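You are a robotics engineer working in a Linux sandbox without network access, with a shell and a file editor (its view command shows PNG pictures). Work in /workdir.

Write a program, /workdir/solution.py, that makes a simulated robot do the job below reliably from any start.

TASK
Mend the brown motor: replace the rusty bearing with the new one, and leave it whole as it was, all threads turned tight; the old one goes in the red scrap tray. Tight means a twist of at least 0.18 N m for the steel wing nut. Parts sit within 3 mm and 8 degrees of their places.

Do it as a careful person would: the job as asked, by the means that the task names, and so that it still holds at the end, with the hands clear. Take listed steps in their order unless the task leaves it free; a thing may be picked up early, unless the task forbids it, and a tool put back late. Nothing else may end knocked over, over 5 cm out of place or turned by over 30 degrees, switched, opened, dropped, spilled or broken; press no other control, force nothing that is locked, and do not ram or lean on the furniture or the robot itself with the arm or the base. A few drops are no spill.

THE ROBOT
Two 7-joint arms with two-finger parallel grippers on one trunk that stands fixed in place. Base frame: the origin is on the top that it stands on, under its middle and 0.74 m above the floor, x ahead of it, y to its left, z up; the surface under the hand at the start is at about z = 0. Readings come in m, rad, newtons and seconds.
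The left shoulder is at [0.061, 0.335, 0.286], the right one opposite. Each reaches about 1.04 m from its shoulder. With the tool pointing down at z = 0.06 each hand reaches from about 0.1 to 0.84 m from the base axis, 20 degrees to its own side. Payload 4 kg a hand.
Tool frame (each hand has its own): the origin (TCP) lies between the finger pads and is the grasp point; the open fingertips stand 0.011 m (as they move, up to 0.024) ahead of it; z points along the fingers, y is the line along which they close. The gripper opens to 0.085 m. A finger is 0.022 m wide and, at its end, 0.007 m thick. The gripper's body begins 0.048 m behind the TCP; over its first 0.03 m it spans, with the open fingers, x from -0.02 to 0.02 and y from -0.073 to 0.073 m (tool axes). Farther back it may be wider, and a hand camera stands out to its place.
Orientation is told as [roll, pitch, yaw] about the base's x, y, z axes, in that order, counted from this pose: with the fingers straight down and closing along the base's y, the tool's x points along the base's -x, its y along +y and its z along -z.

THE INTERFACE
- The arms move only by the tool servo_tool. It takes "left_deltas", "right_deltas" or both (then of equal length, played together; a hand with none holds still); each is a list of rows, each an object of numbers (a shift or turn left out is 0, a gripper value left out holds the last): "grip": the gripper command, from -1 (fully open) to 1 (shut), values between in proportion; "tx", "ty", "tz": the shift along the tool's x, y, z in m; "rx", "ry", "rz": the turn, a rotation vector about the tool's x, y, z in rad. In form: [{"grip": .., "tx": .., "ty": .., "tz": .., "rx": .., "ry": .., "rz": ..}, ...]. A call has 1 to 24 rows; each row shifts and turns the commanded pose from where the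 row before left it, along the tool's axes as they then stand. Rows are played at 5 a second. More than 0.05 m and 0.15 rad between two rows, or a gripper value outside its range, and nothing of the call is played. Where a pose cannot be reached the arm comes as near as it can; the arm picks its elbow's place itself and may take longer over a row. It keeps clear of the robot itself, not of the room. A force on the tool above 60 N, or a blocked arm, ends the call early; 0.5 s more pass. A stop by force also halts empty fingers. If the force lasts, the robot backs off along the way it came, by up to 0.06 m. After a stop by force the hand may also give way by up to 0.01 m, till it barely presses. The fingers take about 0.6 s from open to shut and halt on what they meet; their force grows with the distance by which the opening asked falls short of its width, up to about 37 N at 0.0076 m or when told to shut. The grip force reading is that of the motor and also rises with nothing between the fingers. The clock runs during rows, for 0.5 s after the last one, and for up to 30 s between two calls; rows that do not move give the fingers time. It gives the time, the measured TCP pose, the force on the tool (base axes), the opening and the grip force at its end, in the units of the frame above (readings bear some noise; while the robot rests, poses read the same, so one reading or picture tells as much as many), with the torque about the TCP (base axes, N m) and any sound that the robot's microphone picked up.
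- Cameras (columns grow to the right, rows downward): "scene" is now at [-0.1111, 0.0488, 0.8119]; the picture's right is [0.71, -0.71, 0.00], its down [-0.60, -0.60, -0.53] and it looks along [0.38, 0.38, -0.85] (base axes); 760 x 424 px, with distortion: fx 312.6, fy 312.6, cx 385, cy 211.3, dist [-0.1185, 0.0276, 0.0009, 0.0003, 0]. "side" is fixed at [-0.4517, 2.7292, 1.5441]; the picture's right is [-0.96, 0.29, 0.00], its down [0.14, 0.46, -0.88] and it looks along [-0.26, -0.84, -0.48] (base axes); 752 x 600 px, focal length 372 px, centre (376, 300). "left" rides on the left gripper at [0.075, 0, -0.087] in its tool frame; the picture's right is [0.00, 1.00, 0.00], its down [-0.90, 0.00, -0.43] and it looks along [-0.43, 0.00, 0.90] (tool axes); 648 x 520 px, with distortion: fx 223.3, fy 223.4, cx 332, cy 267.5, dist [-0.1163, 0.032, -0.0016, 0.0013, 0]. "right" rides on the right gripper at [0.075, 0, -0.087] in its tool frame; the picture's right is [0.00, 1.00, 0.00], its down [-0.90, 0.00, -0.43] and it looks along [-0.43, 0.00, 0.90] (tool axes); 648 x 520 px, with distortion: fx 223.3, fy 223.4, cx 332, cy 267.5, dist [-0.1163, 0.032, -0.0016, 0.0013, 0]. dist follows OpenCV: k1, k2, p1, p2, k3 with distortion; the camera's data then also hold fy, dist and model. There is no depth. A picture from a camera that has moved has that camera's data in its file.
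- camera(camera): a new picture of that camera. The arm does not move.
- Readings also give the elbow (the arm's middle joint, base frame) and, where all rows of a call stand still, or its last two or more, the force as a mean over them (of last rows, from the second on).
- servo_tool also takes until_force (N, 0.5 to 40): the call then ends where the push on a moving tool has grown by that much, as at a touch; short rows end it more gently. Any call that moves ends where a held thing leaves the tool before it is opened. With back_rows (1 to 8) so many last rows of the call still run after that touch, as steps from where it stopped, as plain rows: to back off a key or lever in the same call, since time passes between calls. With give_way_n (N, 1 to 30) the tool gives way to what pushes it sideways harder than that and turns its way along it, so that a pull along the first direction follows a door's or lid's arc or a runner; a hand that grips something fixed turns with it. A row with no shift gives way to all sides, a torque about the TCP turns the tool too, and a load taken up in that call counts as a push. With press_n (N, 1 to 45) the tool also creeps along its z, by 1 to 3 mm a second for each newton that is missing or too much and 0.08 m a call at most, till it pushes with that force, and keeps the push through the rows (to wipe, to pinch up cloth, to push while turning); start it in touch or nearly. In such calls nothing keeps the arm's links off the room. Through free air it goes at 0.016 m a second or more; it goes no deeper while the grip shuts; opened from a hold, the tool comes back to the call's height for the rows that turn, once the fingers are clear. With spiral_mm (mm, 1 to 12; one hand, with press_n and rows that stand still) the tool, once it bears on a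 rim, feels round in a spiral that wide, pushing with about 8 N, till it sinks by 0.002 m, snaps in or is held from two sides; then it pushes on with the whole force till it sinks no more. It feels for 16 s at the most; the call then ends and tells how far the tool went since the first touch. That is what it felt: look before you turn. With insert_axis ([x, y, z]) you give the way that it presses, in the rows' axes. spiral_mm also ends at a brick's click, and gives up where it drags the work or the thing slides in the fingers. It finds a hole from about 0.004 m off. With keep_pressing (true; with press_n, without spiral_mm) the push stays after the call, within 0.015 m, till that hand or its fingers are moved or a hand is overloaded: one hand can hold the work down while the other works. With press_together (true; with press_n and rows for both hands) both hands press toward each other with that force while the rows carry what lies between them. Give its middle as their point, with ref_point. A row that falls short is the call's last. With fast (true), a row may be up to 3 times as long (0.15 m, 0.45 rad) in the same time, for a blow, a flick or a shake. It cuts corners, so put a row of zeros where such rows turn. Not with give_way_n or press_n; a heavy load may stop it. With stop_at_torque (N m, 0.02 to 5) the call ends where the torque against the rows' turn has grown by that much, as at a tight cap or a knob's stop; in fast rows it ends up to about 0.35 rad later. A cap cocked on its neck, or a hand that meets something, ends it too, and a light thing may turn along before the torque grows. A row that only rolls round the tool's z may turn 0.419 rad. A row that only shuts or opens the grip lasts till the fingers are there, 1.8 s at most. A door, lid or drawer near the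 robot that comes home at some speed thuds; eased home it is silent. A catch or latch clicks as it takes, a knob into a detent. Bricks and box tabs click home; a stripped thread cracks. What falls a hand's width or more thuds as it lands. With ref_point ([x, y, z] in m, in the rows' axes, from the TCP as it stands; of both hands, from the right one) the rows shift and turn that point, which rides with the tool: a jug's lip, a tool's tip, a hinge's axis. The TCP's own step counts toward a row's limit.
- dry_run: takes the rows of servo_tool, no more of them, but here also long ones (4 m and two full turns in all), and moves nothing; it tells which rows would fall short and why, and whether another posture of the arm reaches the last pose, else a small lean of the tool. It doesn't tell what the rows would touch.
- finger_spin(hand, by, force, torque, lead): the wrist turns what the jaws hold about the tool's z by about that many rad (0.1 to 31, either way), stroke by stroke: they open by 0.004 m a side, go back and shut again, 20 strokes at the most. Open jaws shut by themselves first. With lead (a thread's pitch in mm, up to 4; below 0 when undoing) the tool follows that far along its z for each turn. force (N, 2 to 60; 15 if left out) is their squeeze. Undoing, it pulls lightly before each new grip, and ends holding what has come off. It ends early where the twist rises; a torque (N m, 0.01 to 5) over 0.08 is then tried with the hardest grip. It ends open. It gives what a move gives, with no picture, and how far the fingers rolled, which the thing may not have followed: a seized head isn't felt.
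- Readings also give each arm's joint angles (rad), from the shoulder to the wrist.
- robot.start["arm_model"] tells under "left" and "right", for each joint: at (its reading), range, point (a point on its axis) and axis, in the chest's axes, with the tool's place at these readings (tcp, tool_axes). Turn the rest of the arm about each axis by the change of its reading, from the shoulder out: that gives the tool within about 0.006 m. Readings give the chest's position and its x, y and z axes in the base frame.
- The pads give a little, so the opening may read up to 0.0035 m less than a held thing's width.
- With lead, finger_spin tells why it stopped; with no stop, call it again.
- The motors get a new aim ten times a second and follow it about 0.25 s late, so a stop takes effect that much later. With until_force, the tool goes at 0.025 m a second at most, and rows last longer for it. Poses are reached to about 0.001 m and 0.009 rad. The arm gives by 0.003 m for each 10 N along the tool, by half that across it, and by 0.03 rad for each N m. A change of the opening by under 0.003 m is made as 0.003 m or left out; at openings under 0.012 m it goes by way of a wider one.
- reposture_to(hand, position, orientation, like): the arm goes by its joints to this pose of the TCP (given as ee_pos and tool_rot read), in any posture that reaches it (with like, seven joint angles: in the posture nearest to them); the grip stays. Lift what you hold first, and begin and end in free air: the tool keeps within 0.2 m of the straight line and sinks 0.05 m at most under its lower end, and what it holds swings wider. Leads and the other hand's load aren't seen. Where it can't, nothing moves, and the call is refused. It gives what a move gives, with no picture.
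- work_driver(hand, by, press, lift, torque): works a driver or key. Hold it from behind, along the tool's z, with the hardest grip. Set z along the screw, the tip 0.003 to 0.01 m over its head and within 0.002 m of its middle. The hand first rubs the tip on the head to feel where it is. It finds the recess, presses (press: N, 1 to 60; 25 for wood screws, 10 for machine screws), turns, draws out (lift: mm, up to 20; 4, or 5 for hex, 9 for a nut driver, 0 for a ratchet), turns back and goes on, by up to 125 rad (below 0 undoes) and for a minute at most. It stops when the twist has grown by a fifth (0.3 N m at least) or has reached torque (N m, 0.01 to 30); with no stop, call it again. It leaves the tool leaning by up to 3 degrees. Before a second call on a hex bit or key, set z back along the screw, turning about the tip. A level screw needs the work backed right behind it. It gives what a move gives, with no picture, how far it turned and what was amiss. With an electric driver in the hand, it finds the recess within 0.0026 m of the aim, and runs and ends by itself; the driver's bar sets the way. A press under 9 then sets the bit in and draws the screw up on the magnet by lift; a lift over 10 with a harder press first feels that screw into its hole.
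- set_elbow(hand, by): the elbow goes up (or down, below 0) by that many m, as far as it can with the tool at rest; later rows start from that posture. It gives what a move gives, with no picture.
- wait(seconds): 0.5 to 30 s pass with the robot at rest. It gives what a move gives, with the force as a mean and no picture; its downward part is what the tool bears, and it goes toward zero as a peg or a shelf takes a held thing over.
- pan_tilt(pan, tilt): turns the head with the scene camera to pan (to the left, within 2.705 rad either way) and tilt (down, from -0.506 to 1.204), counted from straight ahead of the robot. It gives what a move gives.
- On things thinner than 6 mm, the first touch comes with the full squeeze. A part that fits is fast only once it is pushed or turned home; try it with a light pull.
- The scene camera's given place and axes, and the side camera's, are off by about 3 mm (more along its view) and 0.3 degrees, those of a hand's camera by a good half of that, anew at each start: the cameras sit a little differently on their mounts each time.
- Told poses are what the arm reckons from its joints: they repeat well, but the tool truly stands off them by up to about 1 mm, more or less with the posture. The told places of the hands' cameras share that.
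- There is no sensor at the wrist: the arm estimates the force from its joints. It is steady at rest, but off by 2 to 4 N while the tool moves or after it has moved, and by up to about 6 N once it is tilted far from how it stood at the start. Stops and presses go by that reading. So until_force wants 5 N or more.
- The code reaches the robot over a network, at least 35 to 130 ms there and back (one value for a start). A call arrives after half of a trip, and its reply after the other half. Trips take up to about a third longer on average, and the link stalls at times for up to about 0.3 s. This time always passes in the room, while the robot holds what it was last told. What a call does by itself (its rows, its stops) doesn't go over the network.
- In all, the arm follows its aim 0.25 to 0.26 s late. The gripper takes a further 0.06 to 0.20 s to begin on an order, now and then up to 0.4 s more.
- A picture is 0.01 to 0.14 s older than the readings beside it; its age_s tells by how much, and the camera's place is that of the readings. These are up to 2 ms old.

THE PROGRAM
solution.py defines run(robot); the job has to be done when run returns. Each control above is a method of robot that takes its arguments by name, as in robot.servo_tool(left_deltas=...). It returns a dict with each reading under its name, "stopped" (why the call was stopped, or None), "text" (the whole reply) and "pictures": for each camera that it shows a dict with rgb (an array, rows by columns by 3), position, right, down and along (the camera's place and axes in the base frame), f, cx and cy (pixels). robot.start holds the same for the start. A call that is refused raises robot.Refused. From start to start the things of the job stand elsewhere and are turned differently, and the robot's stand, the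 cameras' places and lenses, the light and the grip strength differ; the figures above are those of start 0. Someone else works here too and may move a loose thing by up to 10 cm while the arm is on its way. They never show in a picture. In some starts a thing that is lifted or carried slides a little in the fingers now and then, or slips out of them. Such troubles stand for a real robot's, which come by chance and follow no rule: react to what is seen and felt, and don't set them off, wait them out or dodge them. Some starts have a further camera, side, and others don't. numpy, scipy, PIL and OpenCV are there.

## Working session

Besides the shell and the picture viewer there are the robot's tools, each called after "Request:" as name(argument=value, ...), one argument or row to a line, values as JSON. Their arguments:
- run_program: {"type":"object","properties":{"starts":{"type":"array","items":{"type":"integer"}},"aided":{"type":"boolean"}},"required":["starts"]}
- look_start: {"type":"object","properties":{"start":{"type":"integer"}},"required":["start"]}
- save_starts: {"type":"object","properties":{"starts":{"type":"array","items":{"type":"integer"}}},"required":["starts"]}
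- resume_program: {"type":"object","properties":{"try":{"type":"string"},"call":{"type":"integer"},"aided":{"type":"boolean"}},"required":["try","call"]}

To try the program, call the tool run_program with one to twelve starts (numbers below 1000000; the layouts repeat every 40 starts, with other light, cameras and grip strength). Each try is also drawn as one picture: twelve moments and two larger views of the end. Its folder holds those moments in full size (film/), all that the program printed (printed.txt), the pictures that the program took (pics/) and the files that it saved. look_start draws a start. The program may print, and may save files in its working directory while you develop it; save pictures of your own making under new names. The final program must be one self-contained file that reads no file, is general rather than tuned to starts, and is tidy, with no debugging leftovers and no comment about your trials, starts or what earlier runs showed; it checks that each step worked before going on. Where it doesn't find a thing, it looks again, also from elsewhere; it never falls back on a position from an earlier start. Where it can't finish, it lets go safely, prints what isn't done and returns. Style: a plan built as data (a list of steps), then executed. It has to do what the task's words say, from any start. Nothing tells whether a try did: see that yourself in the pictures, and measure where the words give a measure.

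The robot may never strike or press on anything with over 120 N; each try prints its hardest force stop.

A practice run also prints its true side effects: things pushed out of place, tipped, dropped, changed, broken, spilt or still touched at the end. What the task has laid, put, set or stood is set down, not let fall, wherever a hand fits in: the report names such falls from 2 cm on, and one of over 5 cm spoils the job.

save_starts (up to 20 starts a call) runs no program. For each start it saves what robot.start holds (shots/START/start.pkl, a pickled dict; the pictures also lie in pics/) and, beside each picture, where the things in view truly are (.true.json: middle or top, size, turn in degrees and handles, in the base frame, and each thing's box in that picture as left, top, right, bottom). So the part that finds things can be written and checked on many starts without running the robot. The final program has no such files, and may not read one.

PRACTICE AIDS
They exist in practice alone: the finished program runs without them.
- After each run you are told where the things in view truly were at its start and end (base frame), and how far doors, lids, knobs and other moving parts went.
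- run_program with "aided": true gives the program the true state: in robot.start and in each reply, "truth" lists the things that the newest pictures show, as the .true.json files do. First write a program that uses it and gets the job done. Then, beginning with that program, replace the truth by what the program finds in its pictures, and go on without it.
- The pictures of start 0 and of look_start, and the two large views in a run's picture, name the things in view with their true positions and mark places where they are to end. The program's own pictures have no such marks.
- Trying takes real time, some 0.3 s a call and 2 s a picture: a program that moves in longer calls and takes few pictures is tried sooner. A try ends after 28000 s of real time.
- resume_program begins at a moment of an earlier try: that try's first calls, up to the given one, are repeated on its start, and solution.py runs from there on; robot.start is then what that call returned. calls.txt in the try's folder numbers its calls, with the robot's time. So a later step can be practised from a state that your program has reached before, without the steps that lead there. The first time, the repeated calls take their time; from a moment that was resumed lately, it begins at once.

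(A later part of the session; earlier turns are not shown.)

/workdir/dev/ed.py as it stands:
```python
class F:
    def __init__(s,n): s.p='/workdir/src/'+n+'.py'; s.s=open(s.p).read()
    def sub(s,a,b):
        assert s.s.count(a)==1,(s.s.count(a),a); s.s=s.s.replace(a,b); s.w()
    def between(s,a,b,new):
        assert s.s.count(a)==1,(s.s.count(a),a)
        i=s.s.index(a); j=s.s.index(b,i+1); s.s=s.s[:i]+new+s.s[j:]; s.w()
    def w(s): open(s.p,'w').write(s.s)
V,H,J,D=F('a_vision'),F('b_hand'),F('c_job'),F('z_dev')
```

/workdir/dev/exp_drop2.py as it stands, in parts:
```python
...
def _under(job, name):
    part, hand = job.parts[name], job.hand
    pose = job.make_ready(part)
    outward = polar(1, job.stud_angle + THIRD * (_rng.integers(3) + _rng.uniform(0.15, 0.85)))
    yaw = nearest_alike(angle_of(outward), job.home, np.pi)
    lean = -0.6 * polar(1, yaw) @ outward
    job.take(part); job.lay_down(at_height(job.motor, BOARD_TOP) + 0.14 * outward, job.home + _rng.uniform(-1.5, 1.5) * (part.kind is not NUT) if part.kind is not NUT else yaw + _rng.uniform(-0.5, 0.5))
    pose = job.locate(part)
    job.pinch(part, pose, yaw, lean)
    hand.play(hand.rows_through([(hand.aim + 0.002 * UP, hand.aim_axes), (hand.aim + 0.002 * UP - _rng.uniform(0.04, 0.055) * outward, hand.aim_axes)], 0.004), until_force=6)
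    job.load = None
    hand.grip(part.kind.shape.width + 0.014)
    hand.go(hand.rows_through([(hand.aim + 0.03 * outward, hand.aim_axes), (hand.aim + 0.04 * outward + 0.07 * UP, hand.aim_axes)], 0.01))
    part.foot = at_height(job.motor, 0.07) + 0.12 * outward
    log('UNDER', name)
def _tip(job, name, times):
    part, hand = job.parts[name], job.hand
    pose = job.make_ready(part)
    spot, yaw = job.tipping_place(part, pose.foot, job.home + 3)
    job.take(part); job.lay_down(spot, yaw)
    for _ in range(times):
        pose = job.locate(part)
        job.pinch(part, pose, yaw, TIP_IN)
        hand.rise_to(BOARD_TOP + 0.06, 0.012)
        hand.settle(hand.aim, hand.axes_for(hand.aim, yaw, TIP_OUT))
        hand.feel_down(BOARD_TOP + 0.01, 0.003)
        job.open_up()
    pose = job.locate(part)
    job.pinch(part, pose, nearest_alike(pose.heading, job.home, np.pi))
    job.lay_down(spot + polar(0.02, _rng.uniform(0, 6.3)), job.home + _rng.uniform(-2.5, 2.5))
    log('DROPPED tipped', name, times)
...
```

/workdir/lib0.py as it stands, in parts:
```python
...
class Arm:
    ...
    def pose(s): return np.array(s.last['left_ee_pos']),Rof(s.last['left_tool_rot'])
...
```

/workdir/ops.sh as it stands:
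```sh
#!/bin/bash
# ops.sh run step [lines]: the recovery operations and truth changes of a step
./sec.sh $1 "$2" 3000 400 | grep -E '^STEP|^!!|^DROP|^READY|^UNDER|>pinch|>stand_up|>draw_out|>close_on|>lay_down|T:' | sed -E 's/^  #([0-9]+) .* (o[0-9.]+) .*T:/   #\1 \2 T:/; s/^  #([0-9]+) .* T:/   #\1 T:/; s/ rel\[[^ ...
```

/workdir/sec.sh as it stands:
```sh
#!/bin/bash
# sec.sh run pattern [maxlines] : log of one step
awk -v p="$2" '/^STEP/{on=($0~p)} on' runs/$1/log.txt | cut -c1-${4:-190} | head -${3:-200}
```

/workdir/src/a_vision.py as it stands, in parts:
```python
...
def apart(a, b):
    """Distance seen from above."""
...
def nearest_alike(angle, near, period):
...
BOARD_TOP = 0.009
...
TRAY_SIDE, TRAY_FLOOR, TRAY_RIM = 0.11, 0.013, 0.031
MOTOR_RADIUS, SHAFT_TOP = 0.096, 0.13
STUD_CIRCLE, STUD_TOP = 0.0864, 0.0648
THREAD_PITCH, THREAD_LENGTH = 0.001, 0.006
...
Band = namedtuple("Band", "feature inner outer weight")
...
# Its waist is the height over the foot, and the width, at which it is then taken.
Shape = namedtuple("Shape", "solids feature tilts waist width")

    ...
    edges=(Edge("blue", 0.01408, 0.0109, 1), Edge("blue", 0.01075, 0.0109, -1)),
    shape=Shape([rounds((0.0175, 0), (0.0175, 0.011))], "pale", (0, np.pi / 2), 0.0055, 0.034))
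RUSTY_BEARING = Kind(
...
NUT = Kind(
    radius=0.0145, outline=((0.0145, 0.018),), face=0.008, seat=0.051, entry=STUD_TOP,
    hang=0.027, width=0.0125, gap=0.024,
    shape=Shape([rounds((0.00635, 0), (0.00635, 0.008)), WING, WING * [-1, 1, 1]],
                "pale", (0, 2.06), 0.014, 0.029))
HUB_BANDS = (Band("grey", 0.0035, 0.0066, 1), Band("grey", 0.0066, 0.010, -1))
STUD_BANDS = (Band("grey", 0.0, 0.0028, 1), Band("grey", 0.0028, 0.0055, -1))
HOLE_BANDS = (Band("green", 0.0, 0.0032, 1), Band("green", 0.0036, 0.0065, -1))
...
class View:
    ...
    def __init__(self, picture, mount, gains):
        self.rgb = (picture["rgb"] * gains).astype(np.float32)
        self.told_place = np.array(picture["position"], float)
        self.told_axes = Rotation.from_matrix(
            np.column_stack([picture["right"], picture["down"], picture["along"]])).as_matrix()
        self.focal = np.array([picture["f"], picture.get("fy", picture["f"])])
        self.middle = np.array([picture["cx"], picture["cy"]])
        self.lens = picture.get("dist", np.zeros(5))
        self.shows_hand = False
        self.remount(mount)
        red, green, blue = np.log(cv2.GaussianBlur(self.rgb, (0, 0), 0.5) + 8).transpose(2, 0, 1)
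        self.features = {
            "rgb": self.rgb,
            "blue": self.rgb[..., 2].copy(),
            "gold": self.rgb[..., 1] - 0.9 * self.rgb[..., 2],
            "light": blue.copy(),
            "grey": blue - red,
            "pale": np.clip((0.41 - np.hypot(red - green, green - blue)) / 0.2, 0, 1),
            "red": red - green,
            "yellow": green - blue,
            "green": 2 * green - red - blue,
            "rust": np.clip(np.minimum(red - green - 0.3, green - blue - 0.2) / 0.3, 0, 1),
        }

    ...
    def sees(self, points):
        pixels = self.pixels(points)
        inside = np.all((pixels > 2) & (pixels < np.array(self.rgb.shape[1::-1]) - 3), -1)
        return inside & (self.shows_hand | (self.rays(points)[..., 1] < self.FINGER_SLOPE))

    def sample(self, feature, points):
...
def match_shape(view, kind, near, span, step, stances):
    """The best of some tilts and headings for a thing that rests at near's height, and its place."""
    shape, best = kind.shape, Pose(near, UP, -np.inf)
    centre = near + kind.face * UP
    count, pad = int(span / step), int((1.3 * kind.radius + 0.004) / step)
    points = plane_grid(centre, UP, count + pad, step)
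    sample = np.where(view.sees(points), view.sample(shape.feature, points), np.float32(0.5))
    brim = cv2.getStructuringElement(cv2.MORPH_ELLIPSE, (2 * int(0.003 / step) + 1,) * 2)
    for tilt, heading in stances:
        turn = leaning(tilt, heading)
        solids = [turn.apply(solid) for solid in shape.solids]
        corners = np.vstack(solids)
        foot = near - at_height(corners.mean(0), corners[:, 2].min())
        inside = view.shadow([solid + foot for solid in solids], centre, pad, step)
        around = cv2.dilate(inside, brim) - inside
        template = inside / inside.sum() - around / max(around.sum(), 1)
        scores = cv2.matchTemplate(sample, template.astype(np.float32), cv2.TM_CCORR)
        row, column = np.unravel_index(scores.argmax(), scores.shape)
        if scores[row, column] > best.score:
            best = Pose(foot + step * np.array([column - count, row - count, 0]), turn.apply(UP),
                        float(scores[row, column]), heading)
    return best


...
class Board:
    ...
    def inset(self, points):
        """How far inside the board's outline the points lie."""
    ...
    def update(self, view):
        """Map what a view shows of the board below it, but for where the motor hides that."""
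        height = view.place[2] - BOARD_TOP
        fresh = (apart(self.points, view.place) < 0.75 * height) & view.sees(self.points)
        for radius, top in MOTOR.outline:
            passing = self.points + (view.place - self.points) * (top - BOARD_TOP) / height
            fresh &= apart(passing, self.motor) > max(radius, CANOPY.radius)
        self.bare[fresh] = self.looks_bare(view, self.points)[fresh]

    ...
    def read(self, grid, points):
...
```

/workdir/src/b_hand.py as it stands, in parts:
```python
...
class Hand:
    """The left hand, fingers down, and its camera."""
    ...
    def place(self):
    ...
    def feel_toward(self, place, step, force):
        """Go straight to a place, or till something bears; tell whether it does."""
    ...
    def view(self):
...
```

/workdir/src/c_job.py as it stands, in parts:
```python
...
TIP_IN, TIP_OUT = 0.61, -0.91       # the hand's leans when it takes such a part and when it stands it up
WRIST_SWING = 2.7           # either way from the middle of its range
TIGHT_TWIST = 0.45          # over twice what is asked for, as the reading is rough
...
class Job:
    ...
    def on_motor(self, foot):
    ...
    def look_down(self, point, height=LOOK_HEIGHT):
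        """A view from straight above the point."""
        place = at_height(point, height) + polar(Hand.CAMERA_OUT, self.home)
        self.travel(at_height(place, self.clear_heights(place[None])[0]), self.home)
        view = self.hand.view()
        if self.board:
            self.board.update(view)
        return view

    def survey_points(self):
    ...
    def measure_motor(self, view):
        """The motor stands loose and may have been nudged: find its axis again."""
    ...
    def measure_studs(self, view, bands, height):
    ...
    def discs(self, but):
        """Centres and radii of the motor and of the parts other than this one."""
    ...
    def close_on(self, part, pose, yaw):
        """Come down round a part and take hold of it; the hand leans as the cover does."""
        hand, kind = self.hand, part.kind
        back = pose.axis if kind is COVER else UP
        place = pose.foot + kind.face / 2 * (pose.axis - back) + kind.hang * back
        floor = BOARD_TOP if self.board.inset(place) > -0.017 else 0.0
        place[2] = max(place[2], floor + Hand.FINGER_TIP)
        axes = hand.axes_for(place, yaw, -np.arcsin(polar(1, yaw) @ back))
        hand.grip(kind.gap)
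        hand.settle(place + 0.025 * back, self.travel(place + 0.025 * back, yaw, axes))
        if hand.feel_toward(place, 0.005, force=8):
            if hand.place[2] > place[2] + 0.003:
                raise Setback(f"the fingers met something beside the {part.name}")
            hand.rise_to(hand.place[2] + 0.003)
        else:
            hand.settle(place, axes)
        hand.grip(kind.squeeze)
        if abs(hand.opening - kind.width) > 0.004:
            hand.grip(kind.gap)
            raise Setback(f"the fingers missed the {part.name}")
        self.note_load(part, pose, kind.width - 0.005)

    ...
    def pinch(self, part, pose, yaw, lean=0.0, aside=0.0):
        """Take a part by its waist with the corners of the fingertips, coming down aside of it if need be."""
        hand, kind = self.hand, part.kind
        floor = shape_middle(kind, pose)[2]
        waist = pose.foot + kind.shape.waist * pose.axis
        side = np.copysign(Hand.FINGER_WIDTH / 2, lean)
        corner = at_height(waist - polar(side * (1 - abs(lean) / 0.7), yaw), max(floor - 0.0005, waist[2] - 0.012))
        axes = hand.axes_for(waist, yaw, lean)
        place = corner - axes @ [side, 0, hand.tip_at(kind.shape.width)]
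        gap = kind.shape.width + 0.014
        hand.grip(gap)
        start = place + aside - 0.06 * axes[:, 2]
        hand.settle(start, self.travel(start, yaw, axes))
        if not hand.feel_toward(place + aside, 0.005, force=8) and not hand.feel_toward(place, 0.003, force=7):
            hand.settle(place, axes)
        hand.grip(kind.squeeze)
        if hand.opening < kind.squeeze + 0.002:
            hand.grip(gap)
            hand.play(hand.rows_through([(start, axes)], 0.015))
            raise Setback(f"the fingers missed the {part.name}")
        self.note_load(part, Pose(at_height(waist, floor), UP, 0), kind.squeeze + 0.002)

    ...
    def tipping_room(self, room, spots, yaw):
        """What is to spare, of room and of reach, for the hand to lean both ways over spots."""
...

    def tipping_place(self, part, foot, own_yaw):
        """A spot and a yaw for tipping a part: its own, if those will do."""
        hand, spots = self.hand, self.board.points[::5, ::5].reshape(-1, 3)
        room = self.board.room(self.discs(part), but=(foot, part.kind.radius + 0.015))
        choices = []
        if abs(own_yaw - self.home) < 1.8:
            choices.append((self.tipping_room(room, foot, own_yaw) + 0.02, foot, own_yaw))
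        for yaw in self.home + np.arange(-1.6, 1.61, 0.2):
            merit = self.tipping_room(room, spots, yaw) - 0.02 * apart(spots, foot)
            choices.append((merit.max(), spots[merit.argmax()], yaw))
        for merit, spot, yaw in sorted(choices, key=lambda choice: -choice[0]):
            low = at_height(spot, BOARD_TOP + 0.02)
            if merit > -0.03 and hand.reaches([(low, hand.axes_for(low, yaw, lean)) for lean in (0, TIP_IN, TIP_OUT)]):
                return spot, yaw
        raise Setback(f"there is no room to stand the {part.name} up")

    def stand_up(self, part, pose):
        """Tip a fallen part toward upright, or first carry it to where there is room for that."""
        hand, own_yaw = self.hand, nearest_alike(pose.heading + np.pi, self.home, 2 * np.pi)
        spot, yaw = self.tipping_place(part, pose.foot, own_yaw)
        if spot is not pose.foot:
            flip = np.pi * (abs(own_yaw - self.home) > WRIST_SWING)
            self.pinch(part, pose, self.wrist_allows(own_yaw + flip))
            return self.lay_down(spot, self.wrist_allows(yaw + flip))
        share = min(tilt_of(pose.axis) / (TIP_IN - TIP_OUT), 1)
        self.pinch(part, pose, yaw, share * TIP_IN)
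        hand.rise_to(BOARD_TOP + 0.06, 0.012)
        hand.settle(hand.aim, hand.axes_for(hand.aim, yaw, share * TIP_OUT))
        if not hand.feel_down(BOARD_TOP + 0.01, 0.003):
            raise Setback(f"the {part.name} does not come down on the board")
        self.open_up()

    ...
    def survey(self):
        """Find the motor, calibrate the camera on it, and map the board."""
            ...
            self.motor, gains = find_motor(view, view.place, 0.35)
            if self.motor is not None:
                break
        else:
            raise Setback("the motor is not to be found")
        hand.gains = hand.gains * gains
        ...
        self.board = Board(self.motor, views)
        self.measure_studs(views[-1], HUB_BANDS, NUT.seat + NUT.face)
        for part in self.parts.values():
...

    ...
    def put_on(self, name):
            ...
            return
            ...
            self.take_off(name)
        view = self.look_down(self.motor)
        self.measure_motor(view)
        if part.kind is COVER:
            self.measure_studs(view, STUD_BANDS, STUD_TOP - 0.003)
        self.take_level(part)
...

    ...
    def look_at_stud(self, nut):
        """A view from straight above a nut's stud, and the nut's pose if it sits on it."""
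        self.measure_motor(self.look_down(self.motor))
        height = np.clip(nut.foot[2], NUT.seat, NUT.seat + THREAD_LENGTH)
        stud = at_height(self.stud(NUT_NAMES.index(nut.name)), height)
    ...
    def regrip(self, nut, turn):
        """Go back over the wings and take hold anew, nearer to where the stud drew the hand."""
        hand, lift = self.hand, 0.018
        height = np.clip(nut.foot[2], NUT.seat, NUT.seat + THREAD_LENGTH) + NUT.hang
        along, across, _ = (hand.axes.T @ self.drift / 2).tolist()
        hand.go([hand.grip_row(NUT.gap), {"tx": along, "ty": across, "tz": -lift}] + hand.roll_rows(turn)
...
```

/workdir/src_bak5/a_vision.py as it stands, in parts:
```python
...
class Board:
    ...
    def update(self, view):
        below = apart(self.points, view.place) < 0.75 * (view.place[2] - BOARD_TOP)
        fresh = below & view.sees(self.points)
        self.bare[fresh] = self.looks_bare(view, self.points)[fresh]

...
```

View /workdir/v/a.png

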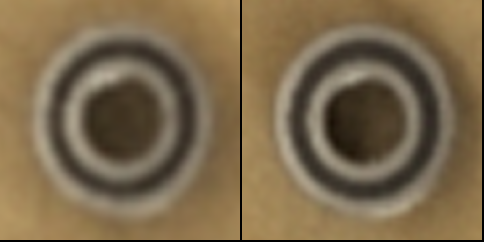

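```bash
cd /workdir && cat > /tmp/e.py <<'E'
exec(open('/workdir/dev/ed.py').read())
V.sub('''HUB_BANDS = (Band("grey", 0.0035, 0.0066, 1), Band("grey", 0.0066, 0.010, -1))
''','''STUD_OR_NUT_BANDS = (Band("grey", 0.0, 0.005, 1), Band("grey", 0.007, 0.011, -1))
''')
V.sub('''Shape = namedtuple("Shape", "solids feature tilts waist width")''','''Shape = namedtuple("Shape", "solids feature tilts waist width reversible", defaults=[False])''')
V.sub('''(0, np.pi / 2), 0.0055, 0.034))''','''(0, np.pi / 2), 0.0055, 0.034, True))''')
V.sub("hang=0.027, width=0.0125","hang=0.0245, width=0.0125")
V.sub("MOTOR_RADIUS, SHAFT_TOP = 0.096, 0.13","MOTOR_RADIUS, FLANGE_HEIGHT, SHAFT_TOP = 0.096, 0.046, 0.13")
V.sub('''        self.shows_hand = False
''','''        self.shows_hand = False
        self.motor = None       # where known, its flange hides what lies under it
''')
V.sub('''        return inside & (self.shows_hand |''','''        if self.motor is not None:
            share = (FLANGE_HEIGHT - points[..., 2:]) / (self.place[2] - points[..., 2:])
            inside &= (share[..., 0] < 0) | (apart(points + share * (self.place - points), self.motor) > MOTOR_RADIUS)
        return inside & (self.shows_hand |''')
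V.sub("sample = np.where(view.sees(points), view.sample(shape.feature, points), np.float32(0.5))","sample = view.sample(shape.feature, points) * view.sees(points)")
V.between('''        """Map what a view shows''',"        self.bare[fresh]",'''        below = apart(self.points, view.place) < 0.75 * (view.place[2] - BOARD_TOP)
        fresh = below & view.sees(self.points)
''')
J.sub("""        if self.board:
            self.board.update(view)
""","""        if self.board:
            view.motor = self.motor
            self.board.update(view)
""")
J.sub("self.measure_studs(views[-1], HUB_BANDS, NUT.seat + NUT.face)","self.measure_studs(views[-1], STUD_OR_NUT_BANDS, NUT.seat + NUT.face)")
J.sub("""        self.measure_motor(self.look_down(self.motor))
        height""","""        view = self.look_down(self.motor)
        self.measure_motor(view)
        self.measure_studs(view, STUD_OR_NUT_BANDS, NUT.seat + NUT.face)
        height""")
J.sub("hand.feel_toward(place, 0.003, force=7)","hand.feel_toward(place, 0.0015, force=7)")
J.sub("""        floor = BOARD_TOP if self.board.inset(place) > -0.017 else 0.0
        place[2] = max(place[2], floor + Hand.FINGER_TIP)
""","""        floor = BOARD_TOP if self.board.inset(place) > -0.017 else 0.0
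        place[2] = max(place[2], OVER_FLANGE if kind is NUT and self.on_motor(pose.foot) else floor + Hand.FINGER_TIP)
""")
J.sub("WRIST_SWING = 2.7 ","OVER_FLANGE = NUT.seat + Hand.FINGER_TIP + 0.003    # the lowest that the TCP goes round a stud\nWRIST_SWING = 2.7 ")
J.sub("""        hand, lift = self.hand, 0.018
        height = np.clip(nut.foot[2], NUT.seat, NUT.seat + THREAD_LENGTH) + NUT.hang
""","""        hand, lift = self.hand, 0.0205
        height = max(min(nut.foot[2], NUT.seat + THREAD_LENGTH) + NUT.hang, OVER_FLANGE)
""")
J.between("    def tipping_place(self","        for yaw in self.home + np.arange(-1.6",'''    def tipping_place(self, part, foot, own_yaws):
        """A spot and a yaw for tipping a part: its own, if those will do."""
        hand, spots = self.hand, self.board.points[::5, ::5].reshape(-1, 3)
        room = self.board.room(self.discs(part), but=(foot, part.kind.radius + 0.015))
        choices = [(self.tipping_room(room, foot, yaw) + 0.025, foot, yaw)
                   for yaw in own_yaws if abs(yaw - self.home) < 1.8]
''')
J.between("        hand, own_yaw = self.hand, nearest_alike(pose.heading + np.pi","        if spot is not pose.foot",'''        hand, period = self.hand, np.pi if part.kind.shape.reversible else 2 * np.pi
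        own_yaw = nearest_alike(pose.heading + np.pi, self.home, period)
        spot, yaw = self.tipping_place(part, pose.foot, own_yaw + period * np.array([-1, 0, 1]))
''')
s=open('/workdir/dev/exp_drop2.py').read().replace("job.home + 3)","[])").replace("outward, hand.aim_axes)], 0.004), until_force=6)","outward, hand.aim_axes)], 0.0025), until_force=5)")
open('/workdir/dev/exp_drop2.py','w').write(s)
E
python3 /tmp/e.py; for n in 25 26 27 29 31; do echo == $n; ./ops.sh 020_start$n 'ready canopy|canopy off 2|bearing off|ready bearing u|ready nut u' 100 | grep -vE 'lay_down|ceimot\[[^]]*\]t0y-13[3-6]$' | cut -c1-90 | head -$([ $n = 29 ] && echo 14 || echo 26); done | head -120
```

```text
== 25
STEP ready canopy 116
READY canopy P([424.8 310.2 9] t0.0@0 s0.88 h0)
STEP canopy off 2 140
 >close_on canopy P([484.7 554.3 96] t0.0@0 s0.99 h0) -3.1210
STEP bearing off 179
 >close_on brg P([484.3 554.6 125.9] t15.5@-68 s0.91 h0) -4.3210
   #196 o33.1 T:newbea[382 431 18]t12y-71
   #197 o50.4 T:newbea[381 431 15]t0y-71
STEP ready bearing u 492
 >draw_out brg P([399.7 624.5 9] t0.0@0 s0.91 h0)
 >pinch brg P([399.7 624.5 9] t0.0@0 s0.91 h0) -3.8270 -0.5000 [-0.8 0.7 0]
   #513 o33.1 T:newbea[384 633 82]t161y32
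   #514 o33.1 T:newbea[365 364 40]t152y42
   #516 o50.4 T:newbea[363 364 15]t180y38
READY brg P([363.2 364.2 9] t0.0@0 s1.00 h0)
STEP ready nut u 625
 >draw_out nut P([391 581.8 9] t0.0@71 s0.95 h71)
 >pinch nut P([391 581.8 9] t0.0@71 s0.95 h71) -3.4202 -0.5000 [-13.1 3.7 0]
   #646 o2.9 T:stenut[392 583 18]t2y164
   #649 o2.9 T:stenut[385 434 42]t30y-179
   #651 o23.9 T:stenut[380 434 18]t0y-179
READY nut P([379.7 433.7 9] t0.0@0 s0.67 h91)
!! The motor is mended.
== 26
STEP ready canopy 168
READY canopy P([397.7 290.6 9] t0.0@0 s0.90 h0)
STEP canopy off 2 190
 >close_on canopy P([484.3 554 96] t0.0@0 s0.98 h0) -3.0850
STEP bearing off 232
 >close_on brg P([481.4 465.7 51] t2.3@-10 s1.00 h0) -2.2350
STEP ready bearing u 402
 >draw_out brg P([409.5 635.5 9] t0.0@0 s0.94 h0)
 >pinch brg P([409.5 635.5 9] t0.0@0 s0.94 h0) -3.9628 -0.5000 [-0.7 0.8 0]
   #421 o33.1 T:newbea[397 649 78]t4y168
   #422 o33.1 T:newbea[394 645 79]t26y-150
   #423 o33.1 T:newbea[361 306 39]t33y-136
   #426 o50.4 T:newbea[358 308 15]t0y-141
READY brg P([358.2 307.6 9] t0.0@0 s1.00 h0)
STEP ready nut u 542
 >draw_out nut P([551.2 635.3 9] t0.0@0 s0.88 h120)
 >pinch nut P([551.2 635.3 9] t0.0@0 s0.88 h120) -2.2641 0.5000 [4.1 4.9 0]
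   #564 o12.4 T:stenut[567 646 22]t20y171
   #565 o12.4 T:stenut[654 587 42]t27y163
   #567 o24 T:stenut[659 587 18]t0y165
READY nut P([658.6 587.2 9] t0.0@75 s0.70 h75)
!! The motor is mended.
== 27
STEP ready canopy 139
READY canopy P([583.6 679.4 9] t0.0@0 s0.90 h0)
STEP canopy off 2 163
 >close_on canopy P([483.1 553.2 96] t0.0@0 s0.97 h0) -3.1080
STEP bearing off 207
 >close_on brg P([469.8 484.6 51] t0.0@0 s0.79 h-1) -1.8580
   #226 o33.3 T:newbea[468 487 64]t150y-108
   #229 o33.3 T:newbea[473 488 127]t150y-179
   #232 o50.3 T:newbea[651 610 15]t180y-179
STEP ready bearing u 463
 >draw_out brg P([428.5 459.2 9] t0.0@0 s0.94 h0)
 >pinch brg P([428.5 459.2 9] t0.0@0 s0.94 h0) -2.1025 -0.5000 [-1.3 -2.2 0]
   #483 o34.7 T:newbea[418 446 82]t153y178
   #484 o34.7 T:newbea[351 481 41]t151y167
   #485 o34.7 T:newbea[351 480 21]t154y168
   #486 o49.6 T:newbea[349 480 15]t180y172
READY brg P([348.7 479.6 9] t0.0@0 s1.00 h0)
STEP ready nut u 575
 >draw_out nut P([476.7 650.2 9] t0.0@0 s0.96 h164)
 >pinch nut P([476.7 650.2 9] t0.0@0 s0.96 h164) -4.6357 -0.5000 [-1.2 16 0]
   #593 o12.2 T:stenut[470 676 61]t39y151
   #594 o12.2 T:stenut[505 717 44]t29y161
   #596 o24.5 T:stenut[500 717 18]t0y163
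READY nut P([498.9 716.2 9] t0.0@75 s0.67 h75)
!! The motor is mended.
== 29
STEP ready canopy 145
READY canopy P([569.2 703.8 9] t0.0@0 s0.89 h0)
STEP canopy off 2 170
 >close_on canopy P([483.8 555.2 96] t0.0@0 s0.98 h0) -3.2100
STEP bearing off 235
 >close_on brg P([483.9 554.6 124.3] t7.9@-29 s0.96 h0) -3.6600
   #252 o33.3 T:newbea[406 321 16]t5y-112
   #253 o50.5 T:newbea[406 321 15]t0y-112
STEP ready bearing u 1364
 >stand_up brg P([627.2 639.7 26.5] t90.0@119 s0.65 h119)
 >pinch brg P([627.2 639.7 26.5] t90.0@119 s0.65 h119) -1.0722
 >stand_up brg P([626.2 640 26.5] t90.0@120 s0.66 h120)
 >pinch brg P([626.2 640 26.5] t90.0@120 s0.66 h120) -1.0472
 >stand_up brg P([625.5 638.6 26.5] t90.0@120 s0.65 h120)
== 31
STEP ready canopy 139
READY canopy P([627.3 684 9] t0.0@0 s0.94 h0)
STEP canopy off 2 182
 >close_on canopy P([484.7 555 96] t0.0@0 s1.00 h0) -2.9310
STEP bearing off 226
 >close_on brg P([534.8 567 64.8] t10.4@9 s1.00 h0) -2.9810
   #245 o50.4 T:newbea[646 598 15]t180y119
STEP ready bearing u 659
 >draw_out brg P([383.6 596.2 9] t0.0@0 s0.94 h0)
 >pinch brg P([383.6 596.2 9] t0.0@0 s0.94 h0) -3.5291 -0.5000 [-1.1 0.5 0]
   #679 o33.1 T:newbea[366 599 81]t16y-100
   #680 o33.1 T:newbea[499 719 40]t29y-94
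   #682 o50.4 T:newbea[496 718 15]t0y-96
READY brg P([497.1 718.1 9] t0.0@0 s1.00 h0)
STEP ready nut u 781
 >draw_out nut P([387 562.3 9] t0.0@0 s1.00 h98)
 >pinch nut P([387 562.3 9] t0.0@0 s1.00 h98) -3.2188 -0.5000 [-12.6 1 0]
   #802 o12.4 T:stenut[354 478 43]t29y-146
   #804 o24.5 T:stenut[349 478 18]t0y-149
READY nut P([350.2 477.7 9] t0.0@0 s0.71 h121)
!! The motor is mended.
```

```bash
cd /workdir && cat build.sh && wc -l src/*.py dev/*.py
```

```text
#!/bin/bash
cd /workdir
cat src/a_vision.py src/b_hand.py src/c_job.py > solution.py
[ "$1" = dev ] && cat src/z_dev.py >> solution.py
[ -n "$2" ] && cat "$2" >> solution.py
python3 -c "import ast;ast.parse(open('solution.py').read())" && wc -l solution.py
   477 src/a_vision.py
   173 src/b_hand.py
   829 src/c_job.py
   102 src/z_dev.py
    30 dev/chaos.py
     9 dev/ed.py
    46 dev/exp_drop.py
    74 dev/exp_drop2.py
    25 dev/lib.py
    27 dev/mock.py
    13 dev/slides.py
    14 dev/t1.py
    16 dev/t2.py
    34 dev/t3.py
    18 dev/t4.py
    48 dev/t5.py
    14 dev/t6.py
    18 dev/t7.py
    13 dev/t8.py
    21 dev/t_spot.py
    18 dev/u1.py
    87 dev/vis0.py
    27 dev/x_settle.py
  2133 total
```

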